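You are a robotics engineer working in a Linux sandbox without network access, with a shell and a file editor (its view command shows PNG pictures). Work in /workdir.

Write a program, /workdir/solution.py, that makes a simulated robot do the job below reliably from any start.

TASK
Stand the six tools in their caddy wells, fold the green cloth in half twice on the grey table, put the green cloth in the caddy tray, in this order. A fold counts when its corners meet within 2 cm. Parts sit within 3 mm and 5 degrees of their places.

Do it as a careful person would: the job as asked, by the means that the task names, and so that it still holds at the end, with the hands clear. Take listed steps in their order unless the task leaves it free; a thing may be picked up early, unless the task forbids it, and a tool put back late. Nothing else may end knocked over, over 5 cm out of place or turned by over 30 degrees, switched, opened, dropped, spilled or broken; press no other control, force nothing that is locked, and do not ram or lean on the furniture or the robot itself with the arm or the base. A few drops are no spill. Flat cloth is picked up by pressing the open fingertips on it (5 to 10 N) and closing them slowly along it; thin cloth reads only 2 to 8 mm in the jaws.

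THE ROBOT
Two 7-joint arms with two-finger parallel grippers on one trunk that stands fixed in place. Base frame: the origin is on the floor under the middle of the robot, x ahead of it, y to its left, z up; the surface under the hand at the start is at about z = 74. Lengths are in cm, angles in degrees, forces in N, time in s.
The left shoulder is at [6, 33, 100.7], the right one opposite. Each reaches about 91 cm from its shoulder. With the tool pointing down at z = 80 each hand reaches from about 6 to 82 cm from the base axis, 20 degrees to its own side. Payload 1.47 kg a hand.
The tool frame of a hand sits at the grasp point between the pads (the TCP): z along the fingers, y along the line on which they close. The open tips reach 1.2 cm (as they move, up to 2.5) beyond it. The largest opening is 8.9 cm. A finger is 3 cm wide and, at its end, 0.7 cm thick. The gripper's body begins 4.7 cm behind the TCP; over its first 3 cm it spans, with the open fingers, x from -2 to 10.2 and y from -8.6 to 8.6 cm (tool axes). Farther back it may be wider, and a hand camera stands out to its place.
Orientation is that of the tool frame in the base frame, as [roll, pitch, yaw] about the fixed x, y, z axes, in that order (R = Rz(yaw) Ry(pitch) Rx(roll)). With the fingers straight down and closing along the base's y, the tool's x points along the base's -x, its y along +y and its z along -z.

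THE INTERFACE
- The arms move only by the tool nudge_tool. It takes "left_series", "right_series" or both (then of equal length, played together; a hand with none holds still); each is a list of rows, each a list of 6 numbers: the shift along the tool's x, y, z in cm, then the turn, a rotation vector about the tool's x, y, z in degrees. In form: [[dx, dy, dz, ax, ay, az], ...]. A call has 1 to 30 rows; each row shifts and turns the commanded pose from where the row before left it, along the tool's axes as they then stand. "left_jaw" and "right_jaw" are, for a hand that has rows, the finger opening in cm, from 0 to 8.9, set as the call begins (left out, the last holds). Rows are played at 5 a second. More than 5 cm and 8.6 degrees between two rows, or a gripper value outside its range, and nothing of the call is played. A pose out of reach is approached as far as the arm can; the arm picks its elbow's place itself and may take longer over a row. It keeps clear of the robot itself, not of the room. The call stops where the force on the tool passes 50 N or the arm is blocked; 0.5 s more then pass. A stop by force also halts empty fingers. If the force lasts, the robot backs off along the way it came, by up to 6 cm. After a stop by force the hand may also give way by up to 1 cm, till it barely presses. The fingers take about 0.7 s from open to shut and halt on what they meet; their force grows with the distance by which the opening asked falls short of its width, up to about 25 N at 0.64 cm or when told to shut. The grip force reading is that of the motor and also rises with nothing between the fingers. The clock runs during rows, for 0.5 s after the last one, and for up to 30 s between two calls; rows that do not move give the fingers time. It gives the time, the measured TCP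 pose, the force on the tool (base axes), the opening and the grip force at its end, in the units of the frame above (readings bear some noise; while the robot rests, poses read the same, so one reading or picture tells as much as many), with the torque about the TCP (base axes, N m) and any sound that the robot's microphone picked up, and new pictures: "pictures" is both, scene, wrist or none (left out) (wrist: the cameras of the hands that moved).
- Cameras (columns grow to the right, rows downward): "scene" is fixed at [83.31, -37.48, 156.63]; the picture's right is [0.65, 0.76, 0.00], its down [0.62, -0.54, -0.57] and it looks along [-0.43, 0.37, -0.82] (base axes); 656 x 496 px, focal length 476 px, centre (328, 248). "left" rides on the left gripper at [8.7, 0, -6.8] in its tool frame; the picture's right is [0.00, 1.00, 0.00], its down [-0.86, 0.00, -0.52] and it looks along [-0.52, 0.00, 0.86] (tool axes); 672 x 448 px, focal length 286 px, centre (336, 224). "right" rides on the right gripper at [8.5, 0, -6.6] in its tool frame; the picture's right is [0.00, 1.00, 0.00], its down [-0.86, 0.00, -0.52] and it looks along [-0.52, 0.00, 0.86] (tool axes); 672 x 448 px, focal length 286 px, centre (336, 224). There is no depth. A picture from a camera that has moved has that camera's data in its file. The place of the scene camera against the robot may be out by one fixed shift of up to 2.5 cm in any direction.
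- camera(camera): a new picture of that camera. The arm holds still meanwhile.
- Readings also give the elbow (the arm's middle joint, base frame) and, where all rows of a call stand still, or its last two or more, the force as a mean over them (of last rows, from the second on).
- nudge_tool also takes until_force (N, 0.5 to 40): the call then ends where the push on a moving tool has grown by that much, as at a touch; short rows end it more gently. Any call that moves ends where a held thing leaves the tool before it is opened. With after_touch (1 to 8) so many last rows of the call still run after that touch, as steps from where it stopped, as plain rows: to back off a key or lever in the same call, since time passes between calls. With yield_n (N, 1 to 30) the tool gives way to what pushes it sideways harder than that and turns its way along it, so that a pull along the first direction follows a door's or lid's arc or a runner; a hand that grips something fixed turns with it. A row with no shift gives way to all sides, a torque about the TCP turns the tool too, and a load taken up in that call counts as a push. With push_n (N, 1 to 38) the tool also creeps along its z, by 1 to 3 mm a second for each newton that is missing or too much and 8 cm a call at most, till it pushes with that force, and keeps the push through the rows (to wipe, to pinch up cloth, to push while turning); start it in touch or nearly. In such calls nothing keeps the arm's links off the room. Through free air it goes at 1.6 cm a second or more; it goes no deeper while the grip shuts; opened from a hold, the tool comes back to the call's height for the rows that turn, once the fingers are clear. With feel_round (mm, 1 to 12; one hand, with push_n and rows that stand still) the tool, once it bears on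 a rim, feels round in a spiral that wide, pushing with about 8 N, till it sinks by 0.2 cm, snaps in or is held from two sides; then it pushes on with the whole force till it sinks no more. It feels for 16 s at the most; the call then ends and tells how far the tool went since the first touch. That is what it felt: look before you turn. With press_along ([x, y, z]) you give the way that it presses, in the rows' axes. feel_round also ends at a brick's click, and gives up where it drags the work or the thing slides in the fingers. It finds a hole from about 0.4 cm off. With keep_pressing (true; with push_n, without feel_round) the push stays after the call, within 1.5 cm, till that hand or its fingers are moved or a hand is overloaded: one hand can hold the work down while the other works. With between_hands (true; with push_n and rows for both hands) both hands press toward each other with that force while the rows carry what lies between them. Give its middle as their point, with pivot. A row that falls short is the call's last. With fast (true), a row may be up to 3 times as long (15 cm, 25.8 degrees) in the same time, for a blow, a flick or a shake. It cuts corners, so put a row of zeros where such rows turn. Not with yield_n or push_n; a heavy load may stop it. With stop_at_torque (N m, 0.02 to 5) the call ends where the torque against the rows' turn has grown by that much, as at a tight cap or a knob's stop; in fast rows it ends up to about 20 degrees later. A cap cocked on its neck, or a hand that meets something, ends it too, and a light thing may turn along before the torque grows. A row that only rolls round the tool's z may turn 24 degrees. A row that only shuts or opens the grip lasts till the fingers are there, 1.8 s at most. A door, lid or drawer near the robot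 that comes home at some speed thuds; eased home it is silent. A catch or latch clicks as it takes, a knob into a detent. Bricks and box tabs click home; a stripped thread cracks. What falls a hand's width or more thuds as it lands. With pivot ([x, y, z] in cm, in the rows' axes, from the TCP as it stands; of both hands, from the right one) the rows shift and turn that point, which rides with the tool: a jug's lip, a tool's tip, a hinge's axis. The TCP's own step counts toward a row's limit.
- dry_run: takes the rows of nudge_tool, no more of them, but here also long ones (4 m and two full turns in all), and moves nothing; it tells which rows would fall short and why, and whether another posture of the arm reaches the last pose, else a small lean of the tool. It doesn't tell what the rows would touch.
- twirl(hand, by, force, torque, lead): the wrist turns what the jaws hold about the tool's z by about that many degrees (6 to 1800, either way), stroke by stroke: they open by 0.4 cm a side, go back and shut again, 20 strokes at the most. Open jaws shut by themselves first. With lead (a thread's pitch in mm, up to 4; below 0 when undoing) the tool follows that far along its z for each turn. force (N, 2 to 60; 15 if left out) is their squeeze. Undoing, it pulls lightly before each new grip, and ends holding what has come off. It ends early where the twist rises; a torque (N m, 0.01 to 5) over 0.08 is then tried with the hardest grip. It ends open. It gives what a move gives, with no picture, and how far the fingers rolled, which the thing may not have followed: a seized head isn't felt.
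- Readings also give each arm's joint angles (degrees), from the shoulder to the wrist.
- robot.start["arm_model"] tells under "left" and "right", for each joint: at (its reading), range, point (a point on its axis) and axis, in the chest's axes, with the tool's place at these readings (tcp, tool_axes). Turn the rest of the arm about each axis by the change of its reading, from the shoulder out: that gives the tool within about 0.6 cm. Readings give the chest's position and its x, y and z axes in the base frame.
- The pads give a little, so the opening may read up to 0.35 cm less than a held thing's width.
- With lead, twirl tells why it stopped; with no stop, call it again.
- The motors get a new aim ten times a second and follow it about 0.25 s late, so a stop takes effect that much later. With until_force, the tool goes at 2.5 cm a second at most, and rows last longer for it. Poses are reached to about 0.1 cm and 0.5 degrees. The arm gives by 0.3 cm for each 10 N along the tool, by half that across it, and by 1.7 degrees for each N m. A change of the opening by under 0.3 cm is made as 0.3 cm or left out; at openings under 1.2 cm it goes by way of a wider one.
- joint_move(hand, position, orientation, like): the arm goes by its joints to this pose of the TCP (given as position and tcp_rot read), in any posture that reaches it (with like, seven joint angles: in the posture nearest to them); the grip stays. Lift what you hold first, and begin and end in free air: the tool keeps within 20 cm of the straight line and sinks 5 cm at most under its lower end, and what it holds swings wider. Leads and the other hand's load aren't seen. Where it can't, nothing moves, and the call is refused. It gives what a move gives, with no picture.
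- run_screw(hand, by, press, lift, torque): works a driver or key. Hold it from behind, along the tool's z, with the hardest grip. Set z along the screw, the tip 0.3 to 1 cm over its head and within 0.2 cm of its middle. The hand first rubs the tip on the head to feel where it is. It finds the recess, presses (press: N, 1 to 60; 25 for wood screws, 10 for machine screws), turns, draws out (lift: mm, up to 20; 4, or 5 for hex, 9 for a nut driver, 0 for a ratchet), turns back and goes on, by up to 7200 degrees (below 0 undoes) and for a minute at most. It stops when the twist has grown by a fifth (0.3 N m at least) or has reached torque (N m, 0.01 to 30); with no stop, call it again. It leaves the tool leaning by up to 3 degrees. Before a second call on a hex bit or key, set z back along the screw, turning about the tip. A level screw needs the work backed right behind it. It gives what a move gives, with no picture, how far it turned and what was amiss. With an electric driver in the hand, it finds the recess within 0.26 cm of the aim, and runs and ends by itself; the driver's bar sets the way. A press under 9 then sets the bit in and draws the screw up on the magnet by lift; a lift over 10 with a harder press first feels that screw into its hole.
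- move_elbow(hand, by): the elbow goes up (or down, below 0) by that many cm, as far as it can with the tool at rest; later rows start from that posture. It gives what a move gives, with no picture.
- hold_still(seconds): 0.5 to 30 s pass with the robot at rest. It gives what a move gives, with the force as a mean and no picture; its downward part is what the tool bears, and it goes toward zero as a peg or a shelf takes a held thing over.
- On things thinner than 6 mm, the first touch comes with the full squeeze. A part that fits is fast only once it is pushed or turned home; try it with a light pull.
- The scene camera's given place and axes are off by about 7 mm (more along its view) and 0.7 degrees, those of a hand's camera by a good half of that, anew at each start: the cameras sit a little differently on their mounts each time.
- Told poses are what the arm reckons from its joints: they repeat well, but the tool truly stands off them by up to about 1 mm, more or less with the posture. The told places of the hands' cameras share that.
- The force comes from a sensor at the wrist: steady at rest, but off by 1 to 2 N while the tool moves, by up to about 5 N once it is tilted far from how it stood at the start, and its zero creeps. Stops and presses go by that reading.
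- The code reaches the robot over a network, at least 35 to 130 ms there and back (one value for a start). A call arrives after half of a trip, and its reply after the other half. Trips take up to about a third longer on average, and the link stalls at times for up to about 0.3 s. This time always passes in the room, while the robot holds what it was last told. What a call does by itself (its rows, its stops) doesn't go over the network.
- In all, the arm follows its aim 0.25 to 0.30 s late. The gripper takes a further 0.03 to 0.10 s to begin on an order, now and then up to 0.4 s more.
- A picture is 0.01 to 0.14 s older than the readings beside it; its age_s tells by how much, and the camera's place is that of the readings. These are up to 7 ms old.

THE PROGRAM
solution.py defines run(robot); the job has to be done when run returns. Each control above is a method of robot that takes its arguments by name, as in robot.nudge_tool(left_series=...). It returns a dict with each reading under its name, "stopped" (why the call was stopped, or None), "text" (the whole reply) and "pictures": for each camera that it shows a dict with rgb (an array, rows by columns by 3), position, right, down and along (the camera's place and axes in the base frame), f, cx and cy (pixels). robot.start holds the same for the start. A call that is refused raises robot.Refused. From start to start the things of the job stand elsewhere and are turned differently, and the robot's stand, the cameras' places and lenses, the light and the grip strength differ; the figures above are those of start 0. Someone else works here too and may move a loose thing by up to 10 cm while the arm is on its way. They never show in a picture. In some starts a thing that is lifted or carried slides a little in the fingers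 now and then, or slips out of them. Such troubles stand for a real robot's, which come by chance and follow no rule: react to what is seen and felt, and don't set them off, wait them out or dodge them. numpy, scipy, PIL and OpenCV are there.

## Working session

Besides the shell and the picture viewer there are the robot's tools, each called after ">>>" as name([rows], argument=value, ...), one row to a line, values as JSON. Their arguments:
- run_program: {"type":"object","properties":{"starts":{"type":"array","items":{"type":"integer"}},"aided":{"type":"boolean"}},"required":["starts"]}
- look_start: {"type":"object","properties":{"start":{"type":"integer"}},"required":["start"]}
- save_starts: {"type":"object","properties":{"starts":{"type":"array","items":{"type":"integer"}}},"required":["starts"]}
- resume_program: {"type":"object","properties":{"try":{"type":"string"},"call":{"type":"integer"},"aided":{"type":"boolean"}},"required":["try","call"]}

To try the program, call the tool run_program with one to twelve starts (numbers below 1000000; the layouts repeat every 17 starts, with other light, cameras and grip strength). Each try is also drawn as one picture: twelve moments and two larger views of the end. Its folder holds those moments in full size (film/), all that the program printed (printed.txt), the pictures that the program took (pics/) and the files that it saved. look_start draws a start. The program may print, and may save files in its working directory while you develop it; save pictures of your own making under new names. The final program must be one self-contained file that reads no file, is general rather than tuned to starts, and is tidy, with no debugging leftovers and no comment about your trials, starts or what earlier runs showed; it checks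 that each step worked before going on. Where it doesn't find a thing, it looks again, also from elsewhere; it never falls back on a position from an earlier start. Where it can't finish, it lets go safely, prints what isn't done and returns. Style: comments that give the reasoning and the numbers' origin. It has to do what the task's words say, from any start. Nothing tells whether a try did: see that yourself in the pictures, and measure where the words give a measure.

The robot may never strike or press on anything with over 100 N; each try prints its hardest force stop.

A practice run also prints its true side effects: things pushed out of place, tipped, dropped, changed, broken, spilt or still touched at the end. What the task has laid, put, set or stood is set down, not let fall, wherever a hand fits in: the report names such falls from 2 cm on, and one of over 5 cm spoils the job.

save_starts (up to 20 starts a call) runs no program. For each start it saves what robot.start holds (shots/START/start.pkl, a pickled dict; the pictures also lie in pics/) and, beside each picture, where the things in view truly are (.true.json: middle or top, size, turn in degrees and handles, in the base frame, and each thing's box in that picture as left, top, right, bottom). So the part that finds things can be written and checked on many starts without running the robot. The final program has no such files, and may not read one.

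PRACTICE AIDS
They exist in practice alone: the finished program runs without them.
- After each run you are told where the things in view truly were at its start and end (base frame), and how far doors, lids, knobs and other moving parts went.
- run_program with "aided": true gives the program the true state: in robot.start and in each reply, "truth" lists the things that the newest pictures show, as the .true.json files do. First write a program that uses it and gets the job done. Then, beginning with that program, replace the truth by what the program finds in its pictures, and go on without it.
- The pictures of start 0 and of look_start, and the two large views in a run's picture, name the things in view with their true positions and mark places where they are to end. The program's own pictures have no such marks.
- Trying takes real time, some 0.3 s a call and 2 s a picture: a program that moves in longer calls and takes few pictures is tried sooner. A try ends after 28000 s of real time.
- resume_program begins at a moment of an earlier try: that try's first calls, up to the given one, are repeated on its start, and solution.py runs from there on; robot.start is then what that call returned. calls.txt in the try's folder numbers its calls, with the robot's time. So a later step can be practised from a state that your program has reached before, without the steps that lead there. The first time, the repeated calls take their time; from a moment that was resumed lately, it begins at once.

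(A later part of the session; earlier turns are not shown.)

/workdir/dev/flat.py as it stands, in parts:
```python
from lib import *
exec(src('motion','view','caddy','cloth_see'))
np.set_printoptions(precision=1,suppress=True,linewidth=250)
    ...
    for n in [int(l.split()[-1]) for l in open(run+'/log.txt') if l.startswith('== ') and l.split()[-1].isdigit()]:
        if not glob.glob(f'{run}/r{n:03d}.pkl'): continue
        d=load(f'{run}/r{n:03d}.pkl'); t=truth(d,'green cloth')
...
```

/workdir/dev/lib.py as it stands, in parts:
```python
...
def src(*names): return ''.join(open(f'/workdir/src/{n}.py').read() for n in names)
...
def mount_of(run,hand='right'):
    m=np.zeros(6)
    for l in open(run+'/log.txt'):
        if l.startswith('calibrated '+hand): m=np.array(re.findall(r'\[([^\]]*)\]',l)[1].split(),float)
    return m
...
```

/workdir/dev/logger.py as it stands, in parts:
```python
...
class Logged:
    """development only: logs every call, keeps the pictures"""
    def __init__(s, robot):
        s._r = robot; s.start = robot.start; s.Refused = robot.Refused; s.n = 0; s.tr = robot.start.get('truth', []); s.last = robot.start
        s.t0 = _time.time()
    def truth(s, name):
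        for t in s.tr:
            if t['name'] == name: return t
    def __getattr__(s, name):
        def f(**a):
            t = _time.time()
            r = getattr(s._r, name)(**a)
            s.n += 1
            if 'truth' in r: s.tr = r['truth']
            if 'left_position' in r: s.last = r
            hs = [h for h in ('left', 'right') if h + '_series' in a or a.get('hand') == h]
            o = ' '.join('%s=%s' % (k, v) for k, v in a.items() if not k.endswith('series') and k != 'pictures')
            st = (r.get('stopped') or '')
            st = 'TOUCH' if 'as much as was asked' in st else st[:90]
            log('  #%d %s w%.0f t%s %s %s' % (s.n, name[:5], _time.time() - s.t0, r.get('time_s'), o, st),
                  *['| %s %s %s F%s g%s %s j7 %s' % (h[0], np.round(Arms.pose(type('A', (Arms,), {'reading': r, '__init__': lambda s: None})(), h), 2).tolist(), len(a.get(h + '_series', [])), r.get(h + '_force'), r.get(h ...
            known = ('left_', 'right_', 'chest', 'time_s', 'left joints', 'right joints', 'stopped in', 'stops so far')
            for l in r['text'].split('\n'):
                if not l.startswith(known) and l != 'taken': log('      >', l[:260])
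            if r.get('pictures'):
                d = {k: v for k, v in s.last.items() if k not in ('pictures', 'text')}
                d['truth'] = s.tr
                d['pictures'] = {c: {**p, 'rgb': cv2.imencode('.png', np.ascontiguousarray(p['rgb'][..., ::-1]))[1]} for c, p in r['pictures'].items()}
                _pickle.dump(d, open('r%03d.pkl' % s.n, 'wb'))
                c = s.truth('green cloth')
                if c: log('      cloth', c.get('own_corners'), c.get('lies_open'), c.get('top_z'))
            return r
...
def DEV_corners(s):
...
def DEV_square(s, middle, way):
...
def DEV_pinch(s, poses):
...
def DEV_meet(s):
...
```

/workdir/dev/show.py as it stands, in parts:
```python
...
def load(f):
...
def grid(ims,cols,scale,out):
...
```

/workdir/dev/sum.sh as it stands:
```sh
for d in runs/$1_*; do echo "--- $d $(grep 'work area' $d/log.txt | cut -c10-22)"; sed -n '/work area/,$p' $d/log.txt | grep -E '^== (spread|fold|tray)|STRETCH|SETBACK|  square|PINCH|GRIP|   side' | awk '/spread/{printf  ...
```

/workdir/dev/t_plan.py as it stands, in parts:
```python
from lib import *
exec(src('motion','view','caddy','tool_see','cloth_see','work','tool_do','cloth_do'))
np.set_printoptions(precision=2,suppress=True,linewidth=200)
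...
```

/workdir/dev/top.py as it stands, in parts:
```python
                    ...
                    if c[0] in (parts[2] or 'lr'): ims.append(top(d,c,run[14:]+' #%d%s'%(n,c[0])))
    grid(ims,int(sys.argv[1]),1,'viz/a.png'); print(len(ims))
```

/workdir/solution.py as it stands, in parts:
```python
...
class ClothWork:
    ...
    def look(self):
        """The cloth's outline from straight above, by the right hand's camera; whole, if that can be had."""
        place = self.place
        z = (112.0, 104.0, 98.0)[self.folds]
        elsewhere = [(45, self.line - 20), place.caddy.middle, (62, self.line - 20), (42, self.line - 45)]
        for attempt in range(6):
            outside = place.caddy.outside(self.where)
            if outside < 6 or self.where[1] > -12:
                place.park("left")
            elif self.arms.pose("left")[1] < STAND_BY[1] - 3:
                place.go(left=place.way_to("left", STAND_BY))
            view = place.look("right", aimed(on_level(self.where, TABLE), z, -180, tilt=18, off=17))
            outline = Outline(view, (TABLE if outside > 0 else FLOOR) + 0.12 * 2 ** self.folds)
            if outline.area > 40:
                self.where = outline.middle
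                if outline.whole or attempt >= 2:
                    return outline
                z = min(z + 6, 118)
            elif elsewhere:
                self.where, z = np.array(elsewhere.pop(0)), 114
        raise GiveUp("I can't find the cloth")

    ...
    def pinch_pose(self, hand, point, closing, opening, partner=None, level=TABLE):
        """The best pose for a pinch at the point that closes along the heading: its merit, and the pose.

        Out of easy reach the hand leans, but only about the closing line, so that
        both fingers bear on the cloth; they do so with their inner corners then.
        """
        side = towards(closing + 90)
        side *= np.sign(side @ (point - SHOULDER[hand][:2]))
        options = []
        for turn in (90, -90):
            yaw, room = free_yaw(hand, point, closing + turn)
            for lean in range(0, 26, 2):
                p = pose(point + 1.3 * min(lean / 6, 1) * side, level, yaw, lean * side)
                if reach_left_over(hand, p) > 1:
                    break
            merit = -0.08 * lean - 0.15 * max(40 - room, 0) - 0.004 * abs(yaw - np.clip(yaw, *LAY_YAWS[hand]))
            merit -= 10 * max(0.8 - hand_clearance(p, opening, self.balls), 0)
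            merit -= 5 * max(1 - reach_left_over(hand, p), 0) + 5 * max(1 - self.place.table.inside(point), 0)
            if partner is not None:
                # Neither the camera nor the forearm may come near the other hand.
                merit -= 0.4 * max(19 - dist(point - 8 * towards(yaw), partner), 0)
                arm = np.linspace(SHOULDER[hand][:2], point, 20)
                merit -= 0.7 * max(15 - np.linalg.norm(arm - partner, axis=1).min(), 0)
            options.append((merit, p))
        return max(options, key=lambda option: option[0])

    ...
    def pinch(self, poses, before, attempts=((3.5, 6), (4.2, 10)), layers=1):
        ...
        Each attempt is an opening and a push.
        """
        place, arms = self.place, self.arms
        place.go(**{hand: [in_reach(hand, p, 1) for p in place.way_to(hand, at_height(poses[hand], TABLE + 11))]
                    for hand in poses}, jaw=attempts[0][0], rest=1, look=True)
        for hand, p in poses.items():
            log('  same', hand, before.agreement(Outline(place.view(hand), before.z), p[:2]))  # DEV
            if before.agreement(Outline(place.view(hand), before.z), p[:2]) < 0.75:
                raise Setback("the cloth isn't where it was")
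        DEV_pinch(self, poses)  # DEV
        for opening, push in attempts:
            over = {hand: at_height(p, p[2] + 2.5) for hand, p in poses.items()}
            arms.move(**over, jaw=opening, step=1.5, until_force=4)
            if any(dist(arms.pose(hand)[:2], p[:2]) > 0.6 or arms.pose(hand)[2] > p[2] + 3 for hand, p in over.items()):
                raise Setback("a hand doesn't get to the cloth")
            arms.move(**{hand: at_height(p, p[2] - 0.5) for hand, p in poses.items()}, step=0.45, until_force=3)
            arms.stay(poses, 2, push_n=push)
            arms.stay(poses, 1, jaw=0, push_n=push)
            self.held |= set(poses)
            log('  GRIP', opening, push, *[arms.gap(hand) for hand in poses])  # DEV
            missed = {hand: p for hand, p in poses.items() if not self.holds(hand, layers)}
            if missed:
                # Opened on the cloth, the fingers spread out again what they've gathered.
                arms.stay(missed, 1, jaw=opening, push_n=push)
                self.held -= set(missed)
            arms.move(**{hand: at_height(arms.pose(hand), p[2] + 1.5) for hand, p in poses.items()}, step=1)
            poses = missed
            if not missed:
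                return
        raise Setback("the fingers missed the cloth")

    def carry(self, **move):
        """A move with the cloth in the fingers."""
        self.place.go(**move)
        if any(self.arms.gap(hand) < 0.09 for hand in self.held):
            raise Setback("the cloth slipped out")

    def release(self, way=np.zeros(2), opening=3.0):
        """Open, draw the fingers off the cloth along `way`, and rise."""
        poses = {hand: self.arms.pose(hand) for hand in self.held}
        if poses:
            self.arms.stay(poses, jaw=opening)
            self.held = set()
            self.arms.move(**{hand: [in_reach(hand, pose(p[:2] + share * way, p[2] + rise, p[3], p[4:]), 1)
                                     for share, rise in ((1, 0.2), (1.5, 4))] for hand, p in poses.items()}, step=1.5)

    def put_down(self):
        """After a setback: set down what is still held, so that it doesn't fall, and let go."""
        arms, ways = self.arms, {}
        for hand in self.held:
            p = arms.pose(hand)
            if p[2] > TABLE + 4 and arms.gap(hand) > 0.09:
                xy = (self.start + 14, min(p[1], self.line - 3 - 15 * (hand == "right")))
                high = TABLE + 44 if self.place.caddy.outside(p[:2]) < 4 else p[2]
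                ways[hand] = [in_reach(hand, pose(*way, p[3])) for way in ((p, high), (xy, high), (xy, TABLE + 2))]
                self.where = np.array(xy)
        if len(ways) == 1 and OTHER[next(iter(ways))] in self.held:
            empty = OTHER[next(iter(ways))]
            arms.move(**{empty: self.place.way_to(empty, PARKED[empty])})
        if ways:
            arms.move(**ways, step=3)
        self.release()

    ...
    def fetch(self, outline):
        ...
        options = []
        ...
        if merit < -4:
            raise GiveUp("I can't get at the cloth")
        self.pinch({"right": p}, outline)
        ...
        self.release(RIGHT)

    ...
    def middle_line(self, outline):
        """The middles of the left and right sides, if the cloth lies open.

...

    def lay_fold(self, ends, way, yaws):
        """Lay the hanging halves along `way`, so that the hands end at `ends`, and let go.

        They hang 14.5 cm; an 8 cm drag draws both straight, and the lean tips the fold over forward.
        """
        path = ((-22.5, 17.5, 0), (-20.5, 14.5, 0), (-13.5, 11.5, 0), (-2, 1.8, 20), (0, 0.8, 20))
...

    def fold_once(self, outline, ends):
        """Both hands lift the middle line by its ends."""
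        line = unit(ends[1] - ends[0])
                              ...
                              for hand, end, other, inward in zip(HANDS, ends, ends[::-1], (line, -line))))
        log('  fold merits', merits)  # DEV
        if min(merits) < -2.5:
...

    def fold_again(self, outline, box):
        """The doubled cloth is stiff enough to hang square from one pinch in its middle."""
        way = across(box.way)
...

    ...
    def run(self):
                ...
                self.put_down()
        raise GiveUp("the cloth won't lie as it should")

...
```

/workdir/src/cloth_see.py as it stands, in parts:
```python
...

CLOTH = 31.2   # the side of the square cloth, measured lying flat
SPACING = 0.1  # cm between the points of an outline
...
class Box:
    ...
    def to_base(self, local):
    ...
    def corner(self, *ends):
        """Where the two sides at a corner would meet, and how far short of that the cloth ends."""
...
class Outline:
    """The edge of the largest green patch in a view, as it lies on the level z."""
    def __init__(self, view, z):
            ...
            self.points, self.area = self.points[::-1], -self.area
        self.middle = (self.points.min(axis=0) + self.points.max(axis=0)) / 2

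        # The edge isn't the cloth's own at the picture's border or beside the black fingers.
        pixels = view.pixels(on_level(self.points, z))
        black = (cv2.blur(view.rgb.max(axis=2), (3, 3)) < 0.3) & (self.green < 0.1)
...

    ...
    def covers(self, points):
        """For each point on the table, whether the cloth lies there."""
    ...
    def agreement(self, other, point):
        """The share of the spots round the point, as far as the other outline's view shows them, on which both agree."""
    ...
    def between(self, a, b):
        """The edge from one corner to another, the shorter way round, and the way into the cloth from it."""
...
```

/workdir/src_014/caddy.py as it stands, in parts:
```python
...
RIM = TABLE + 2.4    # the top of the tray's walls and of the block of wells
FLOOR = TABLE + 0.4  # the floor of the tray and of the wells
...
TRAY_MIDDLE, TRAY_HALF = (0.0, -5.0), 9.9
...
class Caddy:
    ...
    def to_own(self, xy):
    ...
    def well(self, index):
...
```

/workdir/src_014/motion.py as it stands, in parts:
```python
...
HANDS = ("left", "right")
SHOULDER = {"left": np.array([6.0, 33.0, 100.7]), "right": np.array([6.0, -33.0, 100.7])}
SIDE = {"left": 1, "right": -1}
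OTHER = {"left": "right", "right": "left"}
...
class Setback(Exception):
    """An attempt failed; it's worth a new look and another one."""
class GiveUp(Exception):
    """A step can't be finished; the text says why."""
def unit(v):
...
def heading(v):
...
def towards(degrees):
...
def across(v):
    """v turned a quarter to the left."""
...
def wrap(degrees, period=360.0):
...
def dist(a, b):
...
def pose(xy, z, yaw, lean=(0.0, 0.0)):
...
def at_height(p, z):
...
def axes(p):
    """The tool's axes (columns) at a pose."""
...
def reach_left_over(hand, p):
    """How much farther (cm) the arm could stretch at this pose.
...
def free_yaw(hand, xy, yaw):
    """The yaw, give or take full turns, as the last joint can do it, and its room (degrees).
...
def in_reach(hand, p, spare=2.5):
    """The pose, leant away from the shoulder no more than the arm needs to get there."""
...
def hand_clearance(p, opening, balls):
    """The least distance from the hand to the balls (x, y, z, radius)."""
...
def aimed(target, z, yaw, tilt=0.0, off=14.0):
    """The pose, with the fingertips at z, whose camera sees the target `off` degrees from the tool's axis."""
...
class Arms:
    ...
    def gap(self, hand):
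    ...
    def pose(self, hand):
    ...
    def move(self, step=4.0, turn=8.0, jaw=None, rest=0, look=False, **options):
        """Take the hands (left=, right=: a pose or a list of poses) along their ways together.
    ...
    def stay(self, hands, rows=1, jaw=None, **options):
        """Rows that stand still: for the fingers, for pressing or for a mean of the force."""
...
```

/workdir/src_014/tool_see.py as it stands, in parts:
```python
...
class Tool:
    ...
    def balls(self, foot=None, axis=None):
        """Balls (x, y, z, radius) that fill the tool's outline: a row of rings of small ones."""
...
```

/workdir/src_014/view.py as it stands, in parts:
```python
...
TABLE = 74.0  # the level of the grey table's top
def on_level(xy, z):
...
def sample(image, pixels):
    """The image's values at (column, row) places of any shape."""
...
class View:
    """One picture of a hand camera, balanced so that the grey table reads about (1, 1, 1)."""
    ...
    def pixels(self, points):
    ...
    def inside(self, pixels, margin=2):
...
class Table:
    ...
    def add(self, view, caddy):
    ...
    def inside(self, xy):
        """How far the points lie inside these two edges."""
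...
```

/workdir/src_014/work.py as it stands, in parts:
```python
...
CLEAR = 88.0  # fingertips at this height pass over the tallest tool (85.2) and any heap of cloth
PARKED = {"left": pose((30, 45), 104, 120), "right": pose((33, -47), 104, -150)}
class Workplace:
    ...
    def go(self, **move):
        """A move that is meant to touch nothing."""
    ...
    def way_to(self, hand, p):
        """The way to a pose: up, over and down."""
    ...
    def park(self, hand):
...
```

```bash
cd /workdir && cat > src/cloth_do.py <<'E'


# ---------------------------------------------------------------------------
# Handling the cloth
# ---------------------------------------------------------------------------

AHEAD = np.array([1.0, 0.0])
RIGHT = np.array([0.0, -1.0])
LAY_YAWS = {"left": (0, 180), "right": (-330, -160)}  # the cameras keep off the caddy
STAND_BY = pose((34, 14), 102, 90)


class ClothHands:
    """Pinching, carrying and letting go, in the free part of the table to the right of the caddy."""

    def __init__(self, place):
        self.place, self.arms = place, place.arms
        self.held = {}  # for each hand that holds the cloth, the opening from which it pinched
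        self.measure_room()
        self.where = np.array([45.0, self.line - 18])  # where to look for the cloth
        self.laid_at = None                            # the x of the side that was held last

    def measure_room(self):
        """The cloth is laid ahead of x = start and to the right of y = line.

        The left hand has to pass the caddy 3 cm inside that line, leaning over it where its arm is too short.
        """
        place = self.place
        corners = place.caddy.corners()
        rim = np.vstack([np.linspace(a, b, 20) for a, b in zip(corners, np.roll(corners, 1, axis=0))])
        self.balls = np.vstack([np.c_[on_level(rim, RIM - 0.5), np.full(len(rim), 0.5)]]
                               + [tool.balls() for tool in place.tools if tool.foot is not None])
        self.start = max(place.table.near + 4, 25)
        self.line = min(corners[:, 1].min() - 2.8, -11)
        while min(hand_clearance(in_reach("left", pose((x, self.line - 3), TABLE + 1, yaw)), 3, self.balls)
                  for x in self.start + np.arange(0, 36, 2) for yaw in (0, 90, 180)) < 1.2:
            self.line -= 0.5
        log('work area', self.start, self.line)  # DEV

    def look(self, folds=0):
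        """The cloth's outline from straight above, by the right hand's camera; whole, if that can be had."""
        place, z = self.place, (112.0, 104.0, 98.0)[folds]
        elsewhere = [(45, self.line - 22), place.caddy.middle, (62, self.line - 22), (42, self.line - 45)]
        for attempt in range(6):
            outside = place.caddy.outside(self.where)
            if outside < 6 or self.where[1] > -12:
                place.park("left")
            elif self.arms.pose("left")[1] < STAND_BY[1] - 3:
                place.go(left=place.way_to("left", STAND_BY))
            view = place.look("right", aimed(on_level(self.where, TABLE), z, -180, tilt=18, off=17))
            outline = Outline(view, (TABLE if outside > 0 else FLOOR) + 0.12 * 2 ** folds)
            if outline.area > 40:
                self.where = outline.middle
                if outline.whole or attempt >= 2:
                    return outline
                z = min(z + 6, 118)
            elif elsewhere:
                self.where, z = np.array(elsewhere.pop(0)), 114
        raise GiveUp("I can't find the cloth")

    def was_held(self, point):
        return self.laid_at is not None and abs(point[0] - self.laid_at) < 6

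    def pinch_pose(self, hand, point, closing, opening, partner=None, level=TABLE, shift=(0, 0)):
        """The best pose for a pinch at the point that closes along the heading: its merit, and the pose.

        Out of easy reach the hand leans, but only about the closing line, so that both fingers
        bear on the cloth; they do so with their inner corners then. `partner` is the other
        hand's point, and `shift` how far this one is to slide.
        """
        side = towards(closing + 90)
        side *= np.sign(side @ (point - SHOULDER[hand][:2]))
        options = []
        for turn in (90, -90):
            yaw, room = free_yaw(hand, point, closing + turn)
            for lean in range(0, 30, 2):
                p = pose(point + 1.3 * min(lean / 6, 1) * side, level, yaw, lean * side)
                if reach_left_over(hand, p) > 1:
                    break
            clearance = min(hand_clearance(q, opening, self.balls) for q in (p, p + pose(shift, 0, 0)))
            merit = -0.08 * lean - 0.15 * max(35 - room, 0) - 10 * max(0.8 - clearance, 0)
            merit -= 5 * max(1 - reach_left_over(hand, p), 0) + 5 * max(1 - self.place.table.inside(point), 0)
            if partner is not None:
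                # Neither the camera nor the forearm may come near the other hand.
                merit -= 0.4 * max(19 - dist(point - 8 * towards(yaw), partner), 0)
                arm = np.linspace(SHOULDER[hand][:2], point, 20)
                merit -= 0.7 * max(15 - np.linalg.norm(arm - partner, axis=1).min(), 0)
                yaw += wrap(-90 - heading(SIDE[hand] * (partner - point)))
            # To come side by side with the other, the hand shouldn't have to twist the cloth.
            options.append((merit - 0.01 * abs(yaw - np.clip(yaw, *LAY_YAWS[hand])), p))
        return max(options, key=lambda option: option[0])

    def touch_down(self, poses, before, opening):
        """Set the open fingers on the cloth at the poses (by hand), if it still lies as the outline `before` shows."""
        place = self.place
        place.go(**{hand: [in_reach(hand, p, 1) for p in place.way_to(hand, at_height(poses[hand], TABLE + 11))]
                    for hand in poses}, jaw=opening, rest=1, look=True)
        for hand, p in poses.items():
            log('  same', hand, before.agreement(Outline(place.view(hand), before.z), p[:2]))  # DEV
            if before.agreement(Outline(place.view(hand), before.z), p[:2]) < 0.75:
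                raise Setback("the cloth isn't where it was")
        DEV_pinch(self, poses)  # DEV
        self.sink(poses, opening)

    def sink(self, poses, opening):
        arms = self.arms
        over = {hand: at_height(p, p[2] + 2.5) for hand, p in poses.items()}
        arms.move(**over, jaw=opening, step=1.5, until_force=4)
        if any(dist(arms.pose(hand)[:2], p[:2]) > 0.6 or arms.pose(hand)[2] > p[2] + 3.5 for hand, p in over.items()):
            raise Setback("a hand doesn't get to the cloth")
        arms.move(**{hand: at_height(p, p[2] - 0.5) for hand, p in poses.items()}, step=0.45, until_force=3)

    def slide(self, shifts, push):
        """Move the hands over the table while they press on it."""
        self.arms.move(**{hand: self.arms.pose(hand) + pose(shift, 0, 0) for hand, shift in shifts.items()},
                       step=0.6, push_n=push)

    def pinch(self, poses, before, openings, thickness=0.18, slack=None):
        """Pinch the cloth up, from each of the openings in turn till the fingers stay `thickness` apart.

        Empty fingers shut to under 0.15 cm; one layer reads 0.2 to 0.3, two about 0.7.
        With `slack`, each hand first slides that far.
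        """
        arms = self.arms
        self.touch_down(poses, before, openings[0])
        for attempt, opening in enumerate(openings):
            push = 6 + 2 * attempt
            if attempt:
                self.sink(poses, opening)
            arms.stay(poses, 2, push_n=push)
            if slack:
                self.slide({hand: slack[hand] for hand in poses}, push)
            arms.stay(poses, 1, jaw=0, push_n=push)
            log('  GRIP', opening, push, *[arms.gap(hand) for hand in poses])  # DEV
            missed = {hand: p for hand, p in poses.items() if arms.gap(hand) < thickness}
            self.held.update({hand: opening for hand in poses if hand not in missed})
            if missed:
                # Opened on the cloth, the fingers spread out again what they've gathered.
                arms.stay(missed, 1, jaw=opening, push_n=push)
            arms.move(**{hand: at_height(arms.pose(hand), p[2] + 1.5) for hand, p in poses.items()}, step=1)
            poses = missed
            if not missed:
                return
        raise Setback("the fingers missed the cloth")

    def carry(self, **move):
        """A move with the cloth in the fingers."""
        self.place.go(**move)
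        self.check_grip()

    def check_grip(self):
        if any(self.arms.gap(hand) < 0.09 for hand in self.held):
            raise Setback("the cloth slipped out")

    def rise(self, hands):
        self.arms.move(**{hand: in_reach(hand, self.arms.pose(hand) + pose((0, 0), 4, 0), 1) for hand in hands}, step=1.5)

    def release(self, way=np.zeros(2), opening=3.0):
        """Open, draw the fingers off the cloth along `way`, and rise."""
        hands, self.held = list(self.held), {}
        if hands:
            self.arms.stay(hands, jaw=opening)
            self.arms.move(**{hand: in_reach(hand, self.arms.pose(hand) + pose(way, 0.2, 0), 1) for hand in hands}, step=1.5)
            self.rise(hands)

    def press_open(self, push, strokes=None):
        """Let go by undoing the pinch: the fingers open while they bear on the cloth, and may stroke it flat."""
        arms, held = self.arms, self.held
        arms.move(**{hand: at_height(arms.pose(hand), TABLE - 0.5) for hand in held}, step=0.45, until_force=1.5)
        arms.stay(held, 1, push_n=push)
        arms.stay(held, 1, jaw=max(held.values()), push_n=push)
        self.held = {}
        if strokes:
            self.slide(strokes, 2)
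        self.rise(held)

    def put_down(self):
        """After a setback: set down what is still held, so that it doesn't fall, and let go."""
        arms, ways = self.arms, {}
        for hand in self.held:
            p = arms.pose(hand)
            if p[2] > TABLE + 4 and arms.gap(hand) > 0.09:
                xy = np.array([self.start + 6, self.line - 5 - 15 * (hand == "right" and len(ways))])
                high = TABLE + 44 if self.place.caddy.outside(p[:2]) < 4 else p[2]
                # It sinks with a drag toward the robot, so that it isn't crumpled.
                ways[hand] = [in_reach(hand, pose(*way, p[3]))
                              for way in ((p, high), (xy + 20 * AHEAD + 3 * RIGHT, high), (xy, TABLE + 2))]
                self.where, self.laid_at = xy + 10 * AHEAD, None
        if len(ways) == 1:
            empty = OTHER[next(iter(ways))]
            arms.move(**{empty: self.place.way_to(empty, PARKED[empty])})
        if ways:
            arms.move(**ways, step=3)
        self.release()

    def lift_side_by_side(self, x, y, z, spare):
        """Bring the left hand up to x, y, z and the right one beside it, `spare` closer; returns their yaws."""
        left, right = self.arms.pose("left"), self.arms.pose("right")
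        apart, turn = dist(left[:2], right[:2]), wrap(-90 - heading(right[:2] - left[:2]))
        yaws = {hand: np.clip(p[3] + turn, *LAY_YAWS[hand]) for hand, p in zip(HANDS, (left, right))}
        ways = {"left": [], "right": []}
        for share, rise in ((0, 0.3), (0.25, 0.7), (0.5, 1), (0.75, 1), (1, 1)):
            xy = left[:2] + share * ((x, y) - left[:2])
            # The robot keeps its hands 19.5 cm apart.
            reach = max(apart - spare, min(apart, 20)) * towards(-90 - (1 - share) * turn)
            for hand, p, point in zip(HANDS, (left, right), (xy, xy + reach)):
                there = pose(point, p[2] + rise * (z - p[2]), p[3] + share * (yaws[hand] - p[3]))
                ways[hand].append(in_reach(hand, there))
        self.carry(**ways, step=3, rest=1)
        return yaws

    def lay(self, ends, yaws, way, path, step):
        """Carry the cloth along a path of (distance from the hands' ends along `way`, height, lean)."""
        ways = {hand: [in_reach(hand, pose(xy + on * way, z, yaws[hand], -lean * way)) for on, z, lean in path]
                for hand, xy in ends.items()}
        self.carry(**{hand: poses[0] for hand, poses in ways.items()}, step=3, rest=2)
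        self.carry(**{hand: poses[1:] for hand, poses in ways.items()}, step=step)

    def shift_into_reach(self, outline, point):
        """The least shift of the cloth, on the free table, that lets the left hand work upright at the point."""
        shifts = np.array(list(itertools.product(np.arange(-30, 31, 1.5), repeat=2)))
        edge, there = outline.points[::10] + shifts[:, None], point + shifts
        trouble = np.maximum([np.linalg.norm(there - SHOULDER["left"][:2], axis=1) - 70,
                              5 - self.place.caddy.outside(there),
                              3 * (2 - self.place.caddy.outside(edge).min(axis=1)),
                              3 * (2 - self.place.table.inside(edge).min(axis=1)),
                              3 * (edge[..., 0].max(axis=1) - self.start - 42)], 0)
        return shifts[np.argmin(np.linalg.norm(shifts, axis=1) + 4 * trouble.sum(axis=0))]

    def drag(self, outline, shift):
        """Slide the cloth over the table under two fingers, which press near the edge that leads."""
        way, options = unit(shift), []
        for on, aside in itertools.product(np.arange(-4, 24, 1.5), (0, -3, 3)):
            point = outline.centre + on * way + aside * across(way)
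            if outline.covers(point + 2.8 * towards(np.arange(0, 360, 45)).T).all():
                options.append((on - abs(aside), point))
        for _, point in sorted(options, key=lambda option: -option[0]):
            merit, p = self.pinch_pose("right", point, heading(way) + 90, 3, shift=shift)
            if merit > -3:
                log('  DRAG', shift)  # DEV
                self.touch_down({"right": p}, outline, 3)
                self.arms.stay(["right"], 2, push_n=5)
                self.slide({"right": shift}, 5)
                self.rise(["right"])
                self.where, self.laid_at = outline.middle + shift, self.laid_at and self.laid_at + shift[0]
                return True
        return False


# ---------------------------------------------------------------------------
# Spreading the cloth
#
# Cloth that hangs and is then laid down with a drag lies flat, and its own
# corners trail. So the heap is lifted by two tips and laid, then by the side
# that trailed, till it lies open.
# ---------------------------------------------------------------------------

class Hold:
    """A way to take the cloth with both hands: at two tips of its outline, or by the straight side between them."""

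    def __init__(self, hands, outline, a, b):
        self.hands, self.tips = hands, {"left": a, "right": b}
        self.apart, self.along = dist(a.point, b.point), unit(b.point - a.point)
        self.edge, self.inward = outline.between(a, b)
        bulge = np.abs((self.edge - a.point) @ self.inward).max()
        self.by_side = 26 < self.apart < CLOTH + 2.5 and bulge < 2.2
        # Best is one whole side of the cloth; a tip that was held last may be only a fold.
        self.worth = 0.15 * min(self.apart, 2 * CLOTH - self.apart)
        self.worth += self.by_side * (2 + 2 * np.exp(-((self.apart - CLOTH) / 2.5) ** 2 - (bulge / 2) ** 2))
        self.worth -= sum(0.7 * min(tip.doubt, 3) + hands.was_held(tip.point) for tip in (a, b))

    def plan(self, shift=np.zeros(2)):
        """How easy the harder pinch and both are, and their poses, were the cloth shifted so."""
        find = self.side_pose if self.by_side else self.tip_pose
        merits, poses = zip(*(find(hand, self.tips[hand], self.tips[OTHER[hand]], shift) for hand in HANDS))
        return min(merits), sum(merits), dict(zip(HANDS, poses))

    def tip_pose(self, hand, tip, other, shift):
        """A pinch just inside a tip, best with its crease nearly along the line that halves the tip.

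        A crease across the tip stays in the cloth as a dog-ear, so such a pinch is set deeper.
        """
        options = []
        for turn in (25, -25, 0, 45, -45, 70, -70, 90):
            depth = np.clip(0.6 + 1.9 / np.tan(np.radians(tip.angle / 2)), 2.7 + abs(turn) / 60, 4.3)
            merit, p = self.hands.pinch_pose(hand, tip.point + depth * tip.inward + shift, heading(tip.inward) + 90 + turn,
                                             3.5, other and other.point + 3 * other.inward + shift)
            options.append((merit - 1.5 * ((abs(turn) - 20) / 70) ** 2, p))
        return max(options, key=lambda option: option[0])

    def side_pose(self, hand, tip, other, shift):
        """A pinch that closes along the edge, so that it doesn't turn the edge in, and spares the corner.

        The two are 23 cm apart; a sharp tip is made of two layers and gets the wider berth.
        """
        onward = SIDE[hand] * self.along
        inset = (self.apart - 23) * np.clip(0.5 + (other.angle - tip.angle) / 250, 0.35, 0.65)
        on_edge = self.edge[np.abs((self.edge - tip.point) @ onward - inset) < 1.5].mean(axis=0) + shift
        for depth in (0.8, 1.8):
            merit, p = self.hands.pinch_pose(hand, on_edge + depth * self.inward, heading(onward), 3.2, on_edge + 23 * onward)
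            if np.linalg.norm(p[4:]) < 3 or p[4:] @ self.inward > 0:
                break
        return merit, p


class Spreading:
    def __init__(self, hands):
        self.hands, self.arms = hands, hands.arms
        self.chance = np.random.default_rng(0)
        self.widest, self.luck, self.drags = 0.0, 0.0, 0

    def step(self, outline):
        """Lay the cloth out once more, or first bring it to where both hands can."""
        # Lays that open it no further may keep the same fold in it, so then the choice is varied.
        self.luck = 0.0 if outline.area > self.widest + 30 else min(self.luck + 0.25, 1.5)
        self.widest = max(self.widest, outline.area)
        hold, poses, shift = self.choose(outline)
        self.drags = self.drags + 1 if shift is not None else 0
        if shift is not None and self.hands.drag(outline, shift):
            return
        if shift is not None or hold is None:
            self.fetch(outline)
        else:
            self.lay_out(outline, hold, poses)

    def choose(self, outline):
        """The hold that promises most, its poses, and the shift that the cloth needs first, if any."""
        hands, options = self.hands, []
        on_caddy = hands.place.caddy.outside(outline.points).min() < -3
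        for a, b in itertools.permutations([] if on_caddy else outline.corners, 2):
            if dist(a.point, b.point) > 19 and -150 < heading(b.point - a.point) < 0:
                hold = Hold(hands, outline, a, b)
                worth = hold.worth + self.luck * self.chance.normal()
                least, ease, poses = hold.plan()
                if least > -4:
                    options.append((worth + ease, hold, poses, None))
                if ease < -2 and self.drags < 2:
                    shift = hands.shift_into_reach(outline, poses["left"][:2])
                    least, ease, poses = hold.plan(shift)
                    if least > -3 and np.linalg.norm(shift) > 2:
                        options.append((worth + ease - 1.5 - 0.05 * np.linalg.norm(shift), hold, poses, shift))
        for o in sorted(options, key=lambda o: -o[0])[:3]: log('  hold', '%.1f' % o[0], o[1].tips['left'].point, o[1].tips['right'].point, o[1].by_side, '%.1f' % o[1].worth, o[3])  # DEV
        return max(options, key=lambda option: option[0], default=(0, None, None, None))[1:]

    def lay_out(self, outline, hold, poses):
        """Hang the cloth taut between the hands and lay it away from the robot or toward it."""
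        hands, arms = self.hands, self.arms
        if hold.by_side:
            # The inner fingers would pull the edge taut between them and slip, so it's given slack.
            hands.pinch(poses, outline, (3.2, 3.8), slack={hand: 1.2 * SIDE[hand] * hold.along for hand in HANDS})
        else:
            hands.pinch(poses, outline, (3.5, 4.2))
        overhang = 5.2 if hold.by_side else 3.0
        # Held by a side it's laid the same way up, else that side would stay turned over.
        way = -1 if hold.by_side and hold.inward @ across(hold.along) > 0 else 1
        y = hands.line - overhang
        yaws = hands.lift_side_by_side(hands.start + (4 if way > 0 else 22), y, TABLE + 35, 0.5 if hold.by_side else 2)
        wide = arms.pose("right")
        wide[1] = y - 44
        arms.move(right=wide, step=0.35, until_force=1.5)
        hands.check_grip()
        apart = dist(arms.pose("left")[:3], arms.pose("right")[:3]) - 0.6
        # Held along a side it hangs 30 cm deep, held across (38 cm apart) 22 cm. Then it
        # will lie as a triangle, and the left hand has to get at its corner again.
        hang = np.interp(apart, (31, 38), (29.5, 23))
        way = -1 if apart > 28.5 else way
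        log('STRETCH', apart, arms.gap('left'), arms.gap('right'), way, 'side' if hold.by_side else 'tips')  # DEV
        x = hands.start + (hang + 4) * (way > 0)
        path = [(-hang - 4, hang + 2), (-hang - 1, hang - 1), (-hang / 2, hang / 2 - 1), (-2.5, 1.6), (0, 0.7)]
        hands.lay({"left": np.array([x, y]), "right": np.array([x, y - apart])}, yaws, way * AHEAD,
                  [(on, TABLE + z, 0) for on, z in path], step=2.5)
        hands.press_open(3, {hand: way * AHEAD - SIDE[hand] * (overhang - 2.7) * RIGHT for hand in HANDS})
        hands.where, hands.laid_at = np.array([x - way * hang / 2, y - apart / 2]), x

    def fetch(self, outline):
        """With the right hand alone, lift the cloth by a tip and draw it out toward the left hand."""
        hands, caddy, options = self.hands, self.hands.place.caddy, []
        spots = [(tip.point + 3 * tip.inward, tip.inward, min(tip.doubt, 3)) for tip in outline.corners]
        spots += [(edge + 3 * unit(outline.centre - edge), outline.centre - edge, 6) for edge in outline.points[::20]]
        for point, inward, doubt in spots:
            level = caddy.level(point)
            if outline.covers(point) and all(caddy.level(point + 3 * way) == level for way in towards(np.arange(0, 360, 45)).T):
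                for turn in (90, 50, 130):
                    merit, p = hands.pinch_pose("right", point, heading(inward) + turn, 4.2, level=level)
                    if merit > -4:
                        options.append((merit - doubt + 0.5 * self.chance.normal(), p))
        if not options:
            raise GiveUp("I can't get at the cloth")
        p = max(options, key=lambda option: option[0])[1]
        log('  FETCH')  # DEV
        hands.place.park("left")
        hands.pinch({"right": p}, outline, (3.5, 4.2))
        # By a corner it hangs 42 cm deep.
        hands.carry(right=in_reach("right", at_height(p, TABLE + 45)), step=3)
        end = np.array([hands.start + 7, hands.line - 4])
        hands.lay({"right": end}, {"right": np.clip(p[3], -300, -240)}, -RIGHT,
                  [(-40, TABLE + 45, 0), (-40, TABLE + 39, 0), (-20, TABLE + 17, 0), (-2, TABLE + 2, 0), (0, TABLE + 1, 0)], step=3)
        hands.press_open(3)
        hands.where, hands.laid_at, self.widest = end + 18 * RIGHT, None, 0.0


# ---------------------------------------------------------------------------
# Folding the cloth and putting it in the tray
#
# Lifted by its middle line, the cloth's halves hang together; laid down with a
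# drag, their corners trail together.
# ---------------------------------------------------------------------------

STEPS = 40


class ClothWork:
    def __init__(self, place):
        self.place, self.arms = place, place.arms
        self.hands = ClothHands(place)
        self.spreading = Spreading(self.hands)
        self.folds, self.fold_way = 0, RIGHT  # the folds made so far, and the way that the last one faces
        self.allowed = 0.9                    # the flaw (cm) with which the cloth counts as lying open

    def middle_line(self, outline):
        """The middles of the left and right sides, if the cloth lies open."""
        if outline.area < 0.92 * CLOTH ** 2:
            return None
        box = outline.box(RIGHT)
        log('  square', np.array([heading(box.way), box.length, box.width, box.misfit]), *DEV_square(self, box.middle, box.way))  # DEV
        if max(abs(box.length - CLOTH), abs(box.width - CLOTH)) > 1.5 or box.misfit > 2.5:
            return None
        # A corner that is turned over is blunt, or it shortens a side, as a ripple does.
        corners, blunt = map(np.array, zip(*(box.corner(*ends) for ends in ((-1, -1), (-1, 1), (1, 1), (1, -1)))))
        sides = np.linalg.norm(corners - np.roll(corners, -1, axis=0), axis=1)
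        log('   flaw', sides, blunt, self.allowed)  # DEV
        if max(CLOTH - sides.min(), 1.3 * blunt.max()) > self.allowed:
            self.allowed += 0.2
            return None
        ends = []
        for side, (near, far) in ((-1, corners[:2, 1]), (1, corners[:1:-1, 1])):
            # Ripples lie where it was held, so the middle is reckoned from the end that trailed.
            held = sum(end * self.hands.was_held(box.to_base((0, end * box.width / 2))) for end in (-1, 1))
            along = (near + far) / 2 + 0.3 + 0.45 * held * max(CLOTH - (far - near), 0)
            ends.append(box.to_base((box.edge(0, side, along, 2.5), along)))
        return ends

    def lay_fold(self, ends, yaws, way):
        """Lay the hanging halves along `way`, so that the hands end at `ends`, and let go.

        They hang 14.5 cm; an 8 cm drag draws both straight, and the lean tips the fold over forward.
        """
        path = ((-22.5, 17.5, 0), (-20.5, 14.5, 0), (-13.5, 11.5, 0), (-2, 1.8, 20), (0, 0.8, 20))
        self.hands.lay(ends, yaws, way, [(on, TABLE + z, lean) for on, z, lean in path], step=2)
        self.hands.release(2.5 * way, opening=1.5)
        self.hands.where, self.hands.laid_at = np.mean(list(ends.values()), axis=0) - 7 * way, None
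        self.folds, self.fold_way = self.folds + 1, way

    def fold_once(self, outline, ends):
        """Both hands lift the middle line by its ends."""
        hands, line = self.hands, unit(ends[1] - ends[0])
        merits, poses = zip(*(hands.pinch_pose(hand, end + 1.3 * SIDE[hand] * line, heading(line) + 90, 3, other)
                              for hand, end, other in zip(HANDS, ends, ends[::-1])))
        log('  fold merits', merits)  # DEV
        if min(merits) < -2.5:
            shift = hands.shift_into_reach(outline, ends[0])
            if np.linalg.norm(shift) < 1 or not hands.drag(outline, shift):
                self.spreading.step(outline)
            return
        hands.pinch(dict(zip(HANDS, poses)), outline, (3, 3.6))
        apart = dist(self.arms.pose("left")[:2], self.arms.pose("right")[:2]) - 0.2
        x, y = hands.start + 9, hands.line - 3
        yaws = hands.lift_side_by_side(x + 22.5, y, TABLE + 17.5, spare=0.2)
        self.lay_fold({"left": np.array([x, y]), "right": np.array([x, y - apart])}, yaws, -AHEAD)
        hands.laid_at = x

    def fold_again(self, outline, box):
        """The doubled cloth is stiff enough to hang square from one pinch in its middle."""
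        way = across(box.way) * np.sign(across(box.way) @ RIGHT)
        p = self.hands.pinch_pose("right", box.middle + BIAS * way, heading(way), 6)[1]
        self.hands.pinch({"right": p}, outline, DOUBLE, thickness=0.45)
        self.hands.carry(right=at_height(p, TABLE + 17.5), step=2)
        self.lay_fold({"right": box.middle + 13 * way}, {"right": p[3]}, way)

    def put_in_tray(self, outline, box):
        """Lift the folded cloth by its last fold, which holds all four layers, and lay it in the tray."""
        place, hands, caddy = self.place, self.hands, self.place.caddy
        tray = caddy.to_base(TRAY_MIDDLE)
        # One finger stands 5 cm in from the fold and the other on the table beside it.
        point = box.to_base((box.edge(0, 1, 0, 3) - 2.3, 0))
        # It hangs 13 cm deep and is drawn in over a wall, which turns its lower edge back as the table would.
        path = ((-12.5, 17.5), (-12.5, 14.2), (-6, 12), (3, 3.8), (5.6, 2.8), (5, 1.3))
        options = []
        for drawn, turn in itertools.product(caddy.yaw + np.array([0, 90, 180]), (90, -90)):
            grip_yaw, grip_room = free_yaw("right", point, heading(box.way) + turn)
            yaw, room = free_yaw("right", tray, drawn + turn)
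            poses = [in_reach("right", pose(tray + on * towards(drawn), FLOOR + z, yaw), 1.5) for on, z in path]
            clearance = min(hand_clearance(p, 6, hands.balls) for p in poses + [at_height(poses[-1], FLOOR)])
            merit = 3 * min(clearance, 0.6) + 0.1 * (min(room, 35) + min(grip_room, 35)) - 0.003 * abs(yaw - grip_yaw)
            options.append((merit - 0.2 * np.linalg.norm(poses[-1][4:]), pose(point, TABLE, grip_yaw), poses, towards(drawn)))
        log('  tray merits', np.array([o[0] for o in options]))  # DEV
        _, grip, poses, way = max(options, key=lambda option: option[0])
        place.park("left")
        hands.pinch({"right": grip}, outline, (6, 6.5), thickness=0.45)
        high = CLEAR + 14
        hands.carry(right=[at_height(grip, TABLE + 3), pose(point - 8 * box.way, TABLE + 18, grip[3])], step=2)
        hands.carry(right=[at_height(self.arms.pose("right"), high), in_reach("right", at_height(poses[0], high)), poses[0]],
                    step=2.5, turn=5, rest=2, look=True)
        log('** hang', DEV_meet(self))  # DEV
        hands.carry(right=poses[1:], step=1.5)
        hands.press_open(6)
        hands.where, self.fold_way = tray, way

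    def well_folded(self, box):
        """Corners that don't meet make the outline longer than half the cloth, or less square."""
        return box.length < 17 and abs(box.width - (31.7, 16)[self.folds - 1]) < 1 and box.misfit < 1.6

    def run(self):
        for _ in range(STEPS):
            try:
                outline = self.hands.look(self.folds)
                box = outline.box(self.fold_way)
                DEV_state(self, outline, box)  # DEV
                if self.folds and not self.well_folded(box):
                    self.folds = 0
                elif self.folds == 2 and self.place.caddy.outside(box.middle) < 0:
                    return
                elif self.folds == 2:
                    self.put_in_tray(outline, box)
                elif self.folds == 1:
                    self.fold_again(outline, box)
                elif (ends := self.middle_line(outline)) is not None:
                    self.fold_once(outline, ends)
                else:
                    self.spreading.step(outline)
            except Setback as setback:
                log('SETBACK', setback)  # DEV
                self.hands.put_down()
        raise GiveUp("the cloth won't lie as it should")
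E
python3 - <<'E'
s=open('/workdir/src/cloth_see.py').read()
s=s.replace('''        self.middle = (self.points.min(axis=0) + self.points.max(axis=0)) / 2
''','''        self.middle = (self.points.min(axis=0) + self.points.max(axis=0)) / 2
        moments = cv2.moments(self.points.astype(np.float32))
        self.centre = np.array([moments["m10"], moments["m01"]]) / moments["m00"]
''').replace("CLOTH = 31.2 ","CLOTH = 31.5 ")
open('/workdir/src/cloth_see.py','w').write(s)
s=open('/workdir/dev/logger.py').read()
s+='''def DEV_state(s, outline, box):
    c = DEV_corners(s); extra = []
    if s.folds:
        extra = [np.array([box.length, box.width, box.misfit]), DEV_meet(s), s.place.caddy.to_own(box.middle)]
        if c is not None:
            l = np.c_[(c[:, :2] - box.middle) @ box.axes.T, c[:, 2] - TABLE]
            log('  corners', np.round(l[np.argsort(-l[:, 2])], 1).tolist())
    log('== %s' % ('spread', 'fold1', 'fold2')[s.folds], round(outline.area), *extra, s.arms.robot.n)
'''
open('/workdir/dev/logger.py','w').write(s)
E
cat > dev/plan.py <<'E'
"""plan.py cols runs... : the planner's choice on saved states"""
from lib import *
import os
exec(src('motion','view','caddy','tool_see','cloth_see','work','tool_do','cloth_do'))
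np.set_printoptions(precision=1,suppress=True,linewidth=200)
log=print if os.environ.get('V') else (lambda *a:None)
class R: start={}
ims=[]
for pat in sys.argv[2:]:
  for run in sorted(glob.glob('runs/'+pat.split(':')[0])):
    L=[l for l in open(run+'/log.txt') if l.startswith('calibrated')][-1]
    place=Workplace(R); place.caddy=Caddy(np.array(re.findall(r'\[([^\]]*)\]',L)[0].split(),float)); place.table.near,place.table.left=map(float,L.split()[-2:])
    for t in place.tools: t.foot=on_level(place.caddy.well(t.well),FLOOR)
    h=ClothHands(place); m=mount_of(run); laid=None; k=0
    for l in open(run+'/log.txt'):
        if l.startswith('STRETCH'): laid=h.start+33*(l.split()[4]=='1' and float(l.split()[1])<33)
        if not l.startswith('== spread'): continue
        k+=1
        if ':' in pat and k>int(pat.split(':')[1]): break
        n=int(l.split()[-1]); d=load(f'{run}/r{n:03d}.pkl'); v=View(d['pictures']['right'],m); o=Outline(v,TABLE+.12)
        h.laid_at,laid=laid,None
        t0=time.time(); hold,poses,shift=Spreading(h).choose(o); dt=time.time()-t0
        half,px=27,6; mid=np.array([44,h.line-16]); st=np.arange(-half,half,1/px); G=np.stack(np.meshgrid(mid[0]-st,mid[1]-st,indexing='ij'),-1)
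        im=np.clip(sample(v.rgb,v.pixels(on_level(G,TABLE+.1)))*170,0,255).astype(np.uint8)[...,::-1].copy()
        to=lambda p:(int((mid[1]-p[1]+half)*px),int((mid[0]-p[0]+half)*px))
        for c in o.corners: cv2.circle(im,to(c.point),2,(200,0,0),-1)
        for c in truth(d,'green cloth')['own_corners']: cv2.circle(im,to(c),3,(0,0,255),1)
        if hold:
            s=np.zeros(2) if shift is None else shift
            for hand,p in poses.items():
                q=p[:2]-s; cv2.line(im,to(q-1.7*towards(p[3]+90)),to(q+1.7*towards(p[3]+90)),(0,255,255) if hold.by_side else (255,0,255),3); cv2.line(im,to(q),to(q-4*towards(p[3])),(0,0,0),1)
                cv2.putText(im,hand[0]+'%d'%np.linalg.norm(p[4:]),np.add(to(q),(6,-8)),0,.45,(255,255,255),1)
            if shift is not None: cv2.arrowedLine(im,to(o.centre),to(o.centre+s),(0,0,255),2)
        cv2.putText(im,'%s #%d a%d L%.0f %.1fs'%(run[14:],n,o.area,h.line,dt),(3,13),0,0.45,(0,0,0),1); ims.append(im)
grid(ims,int(sys.argv[1]),1,'viz/a.png'); print(len(ims))
E
python3 dev/plan.py 6 '014_start0:8' '014_start4:7' '014_start9:6' 014_start6:3
```

```text
24
```

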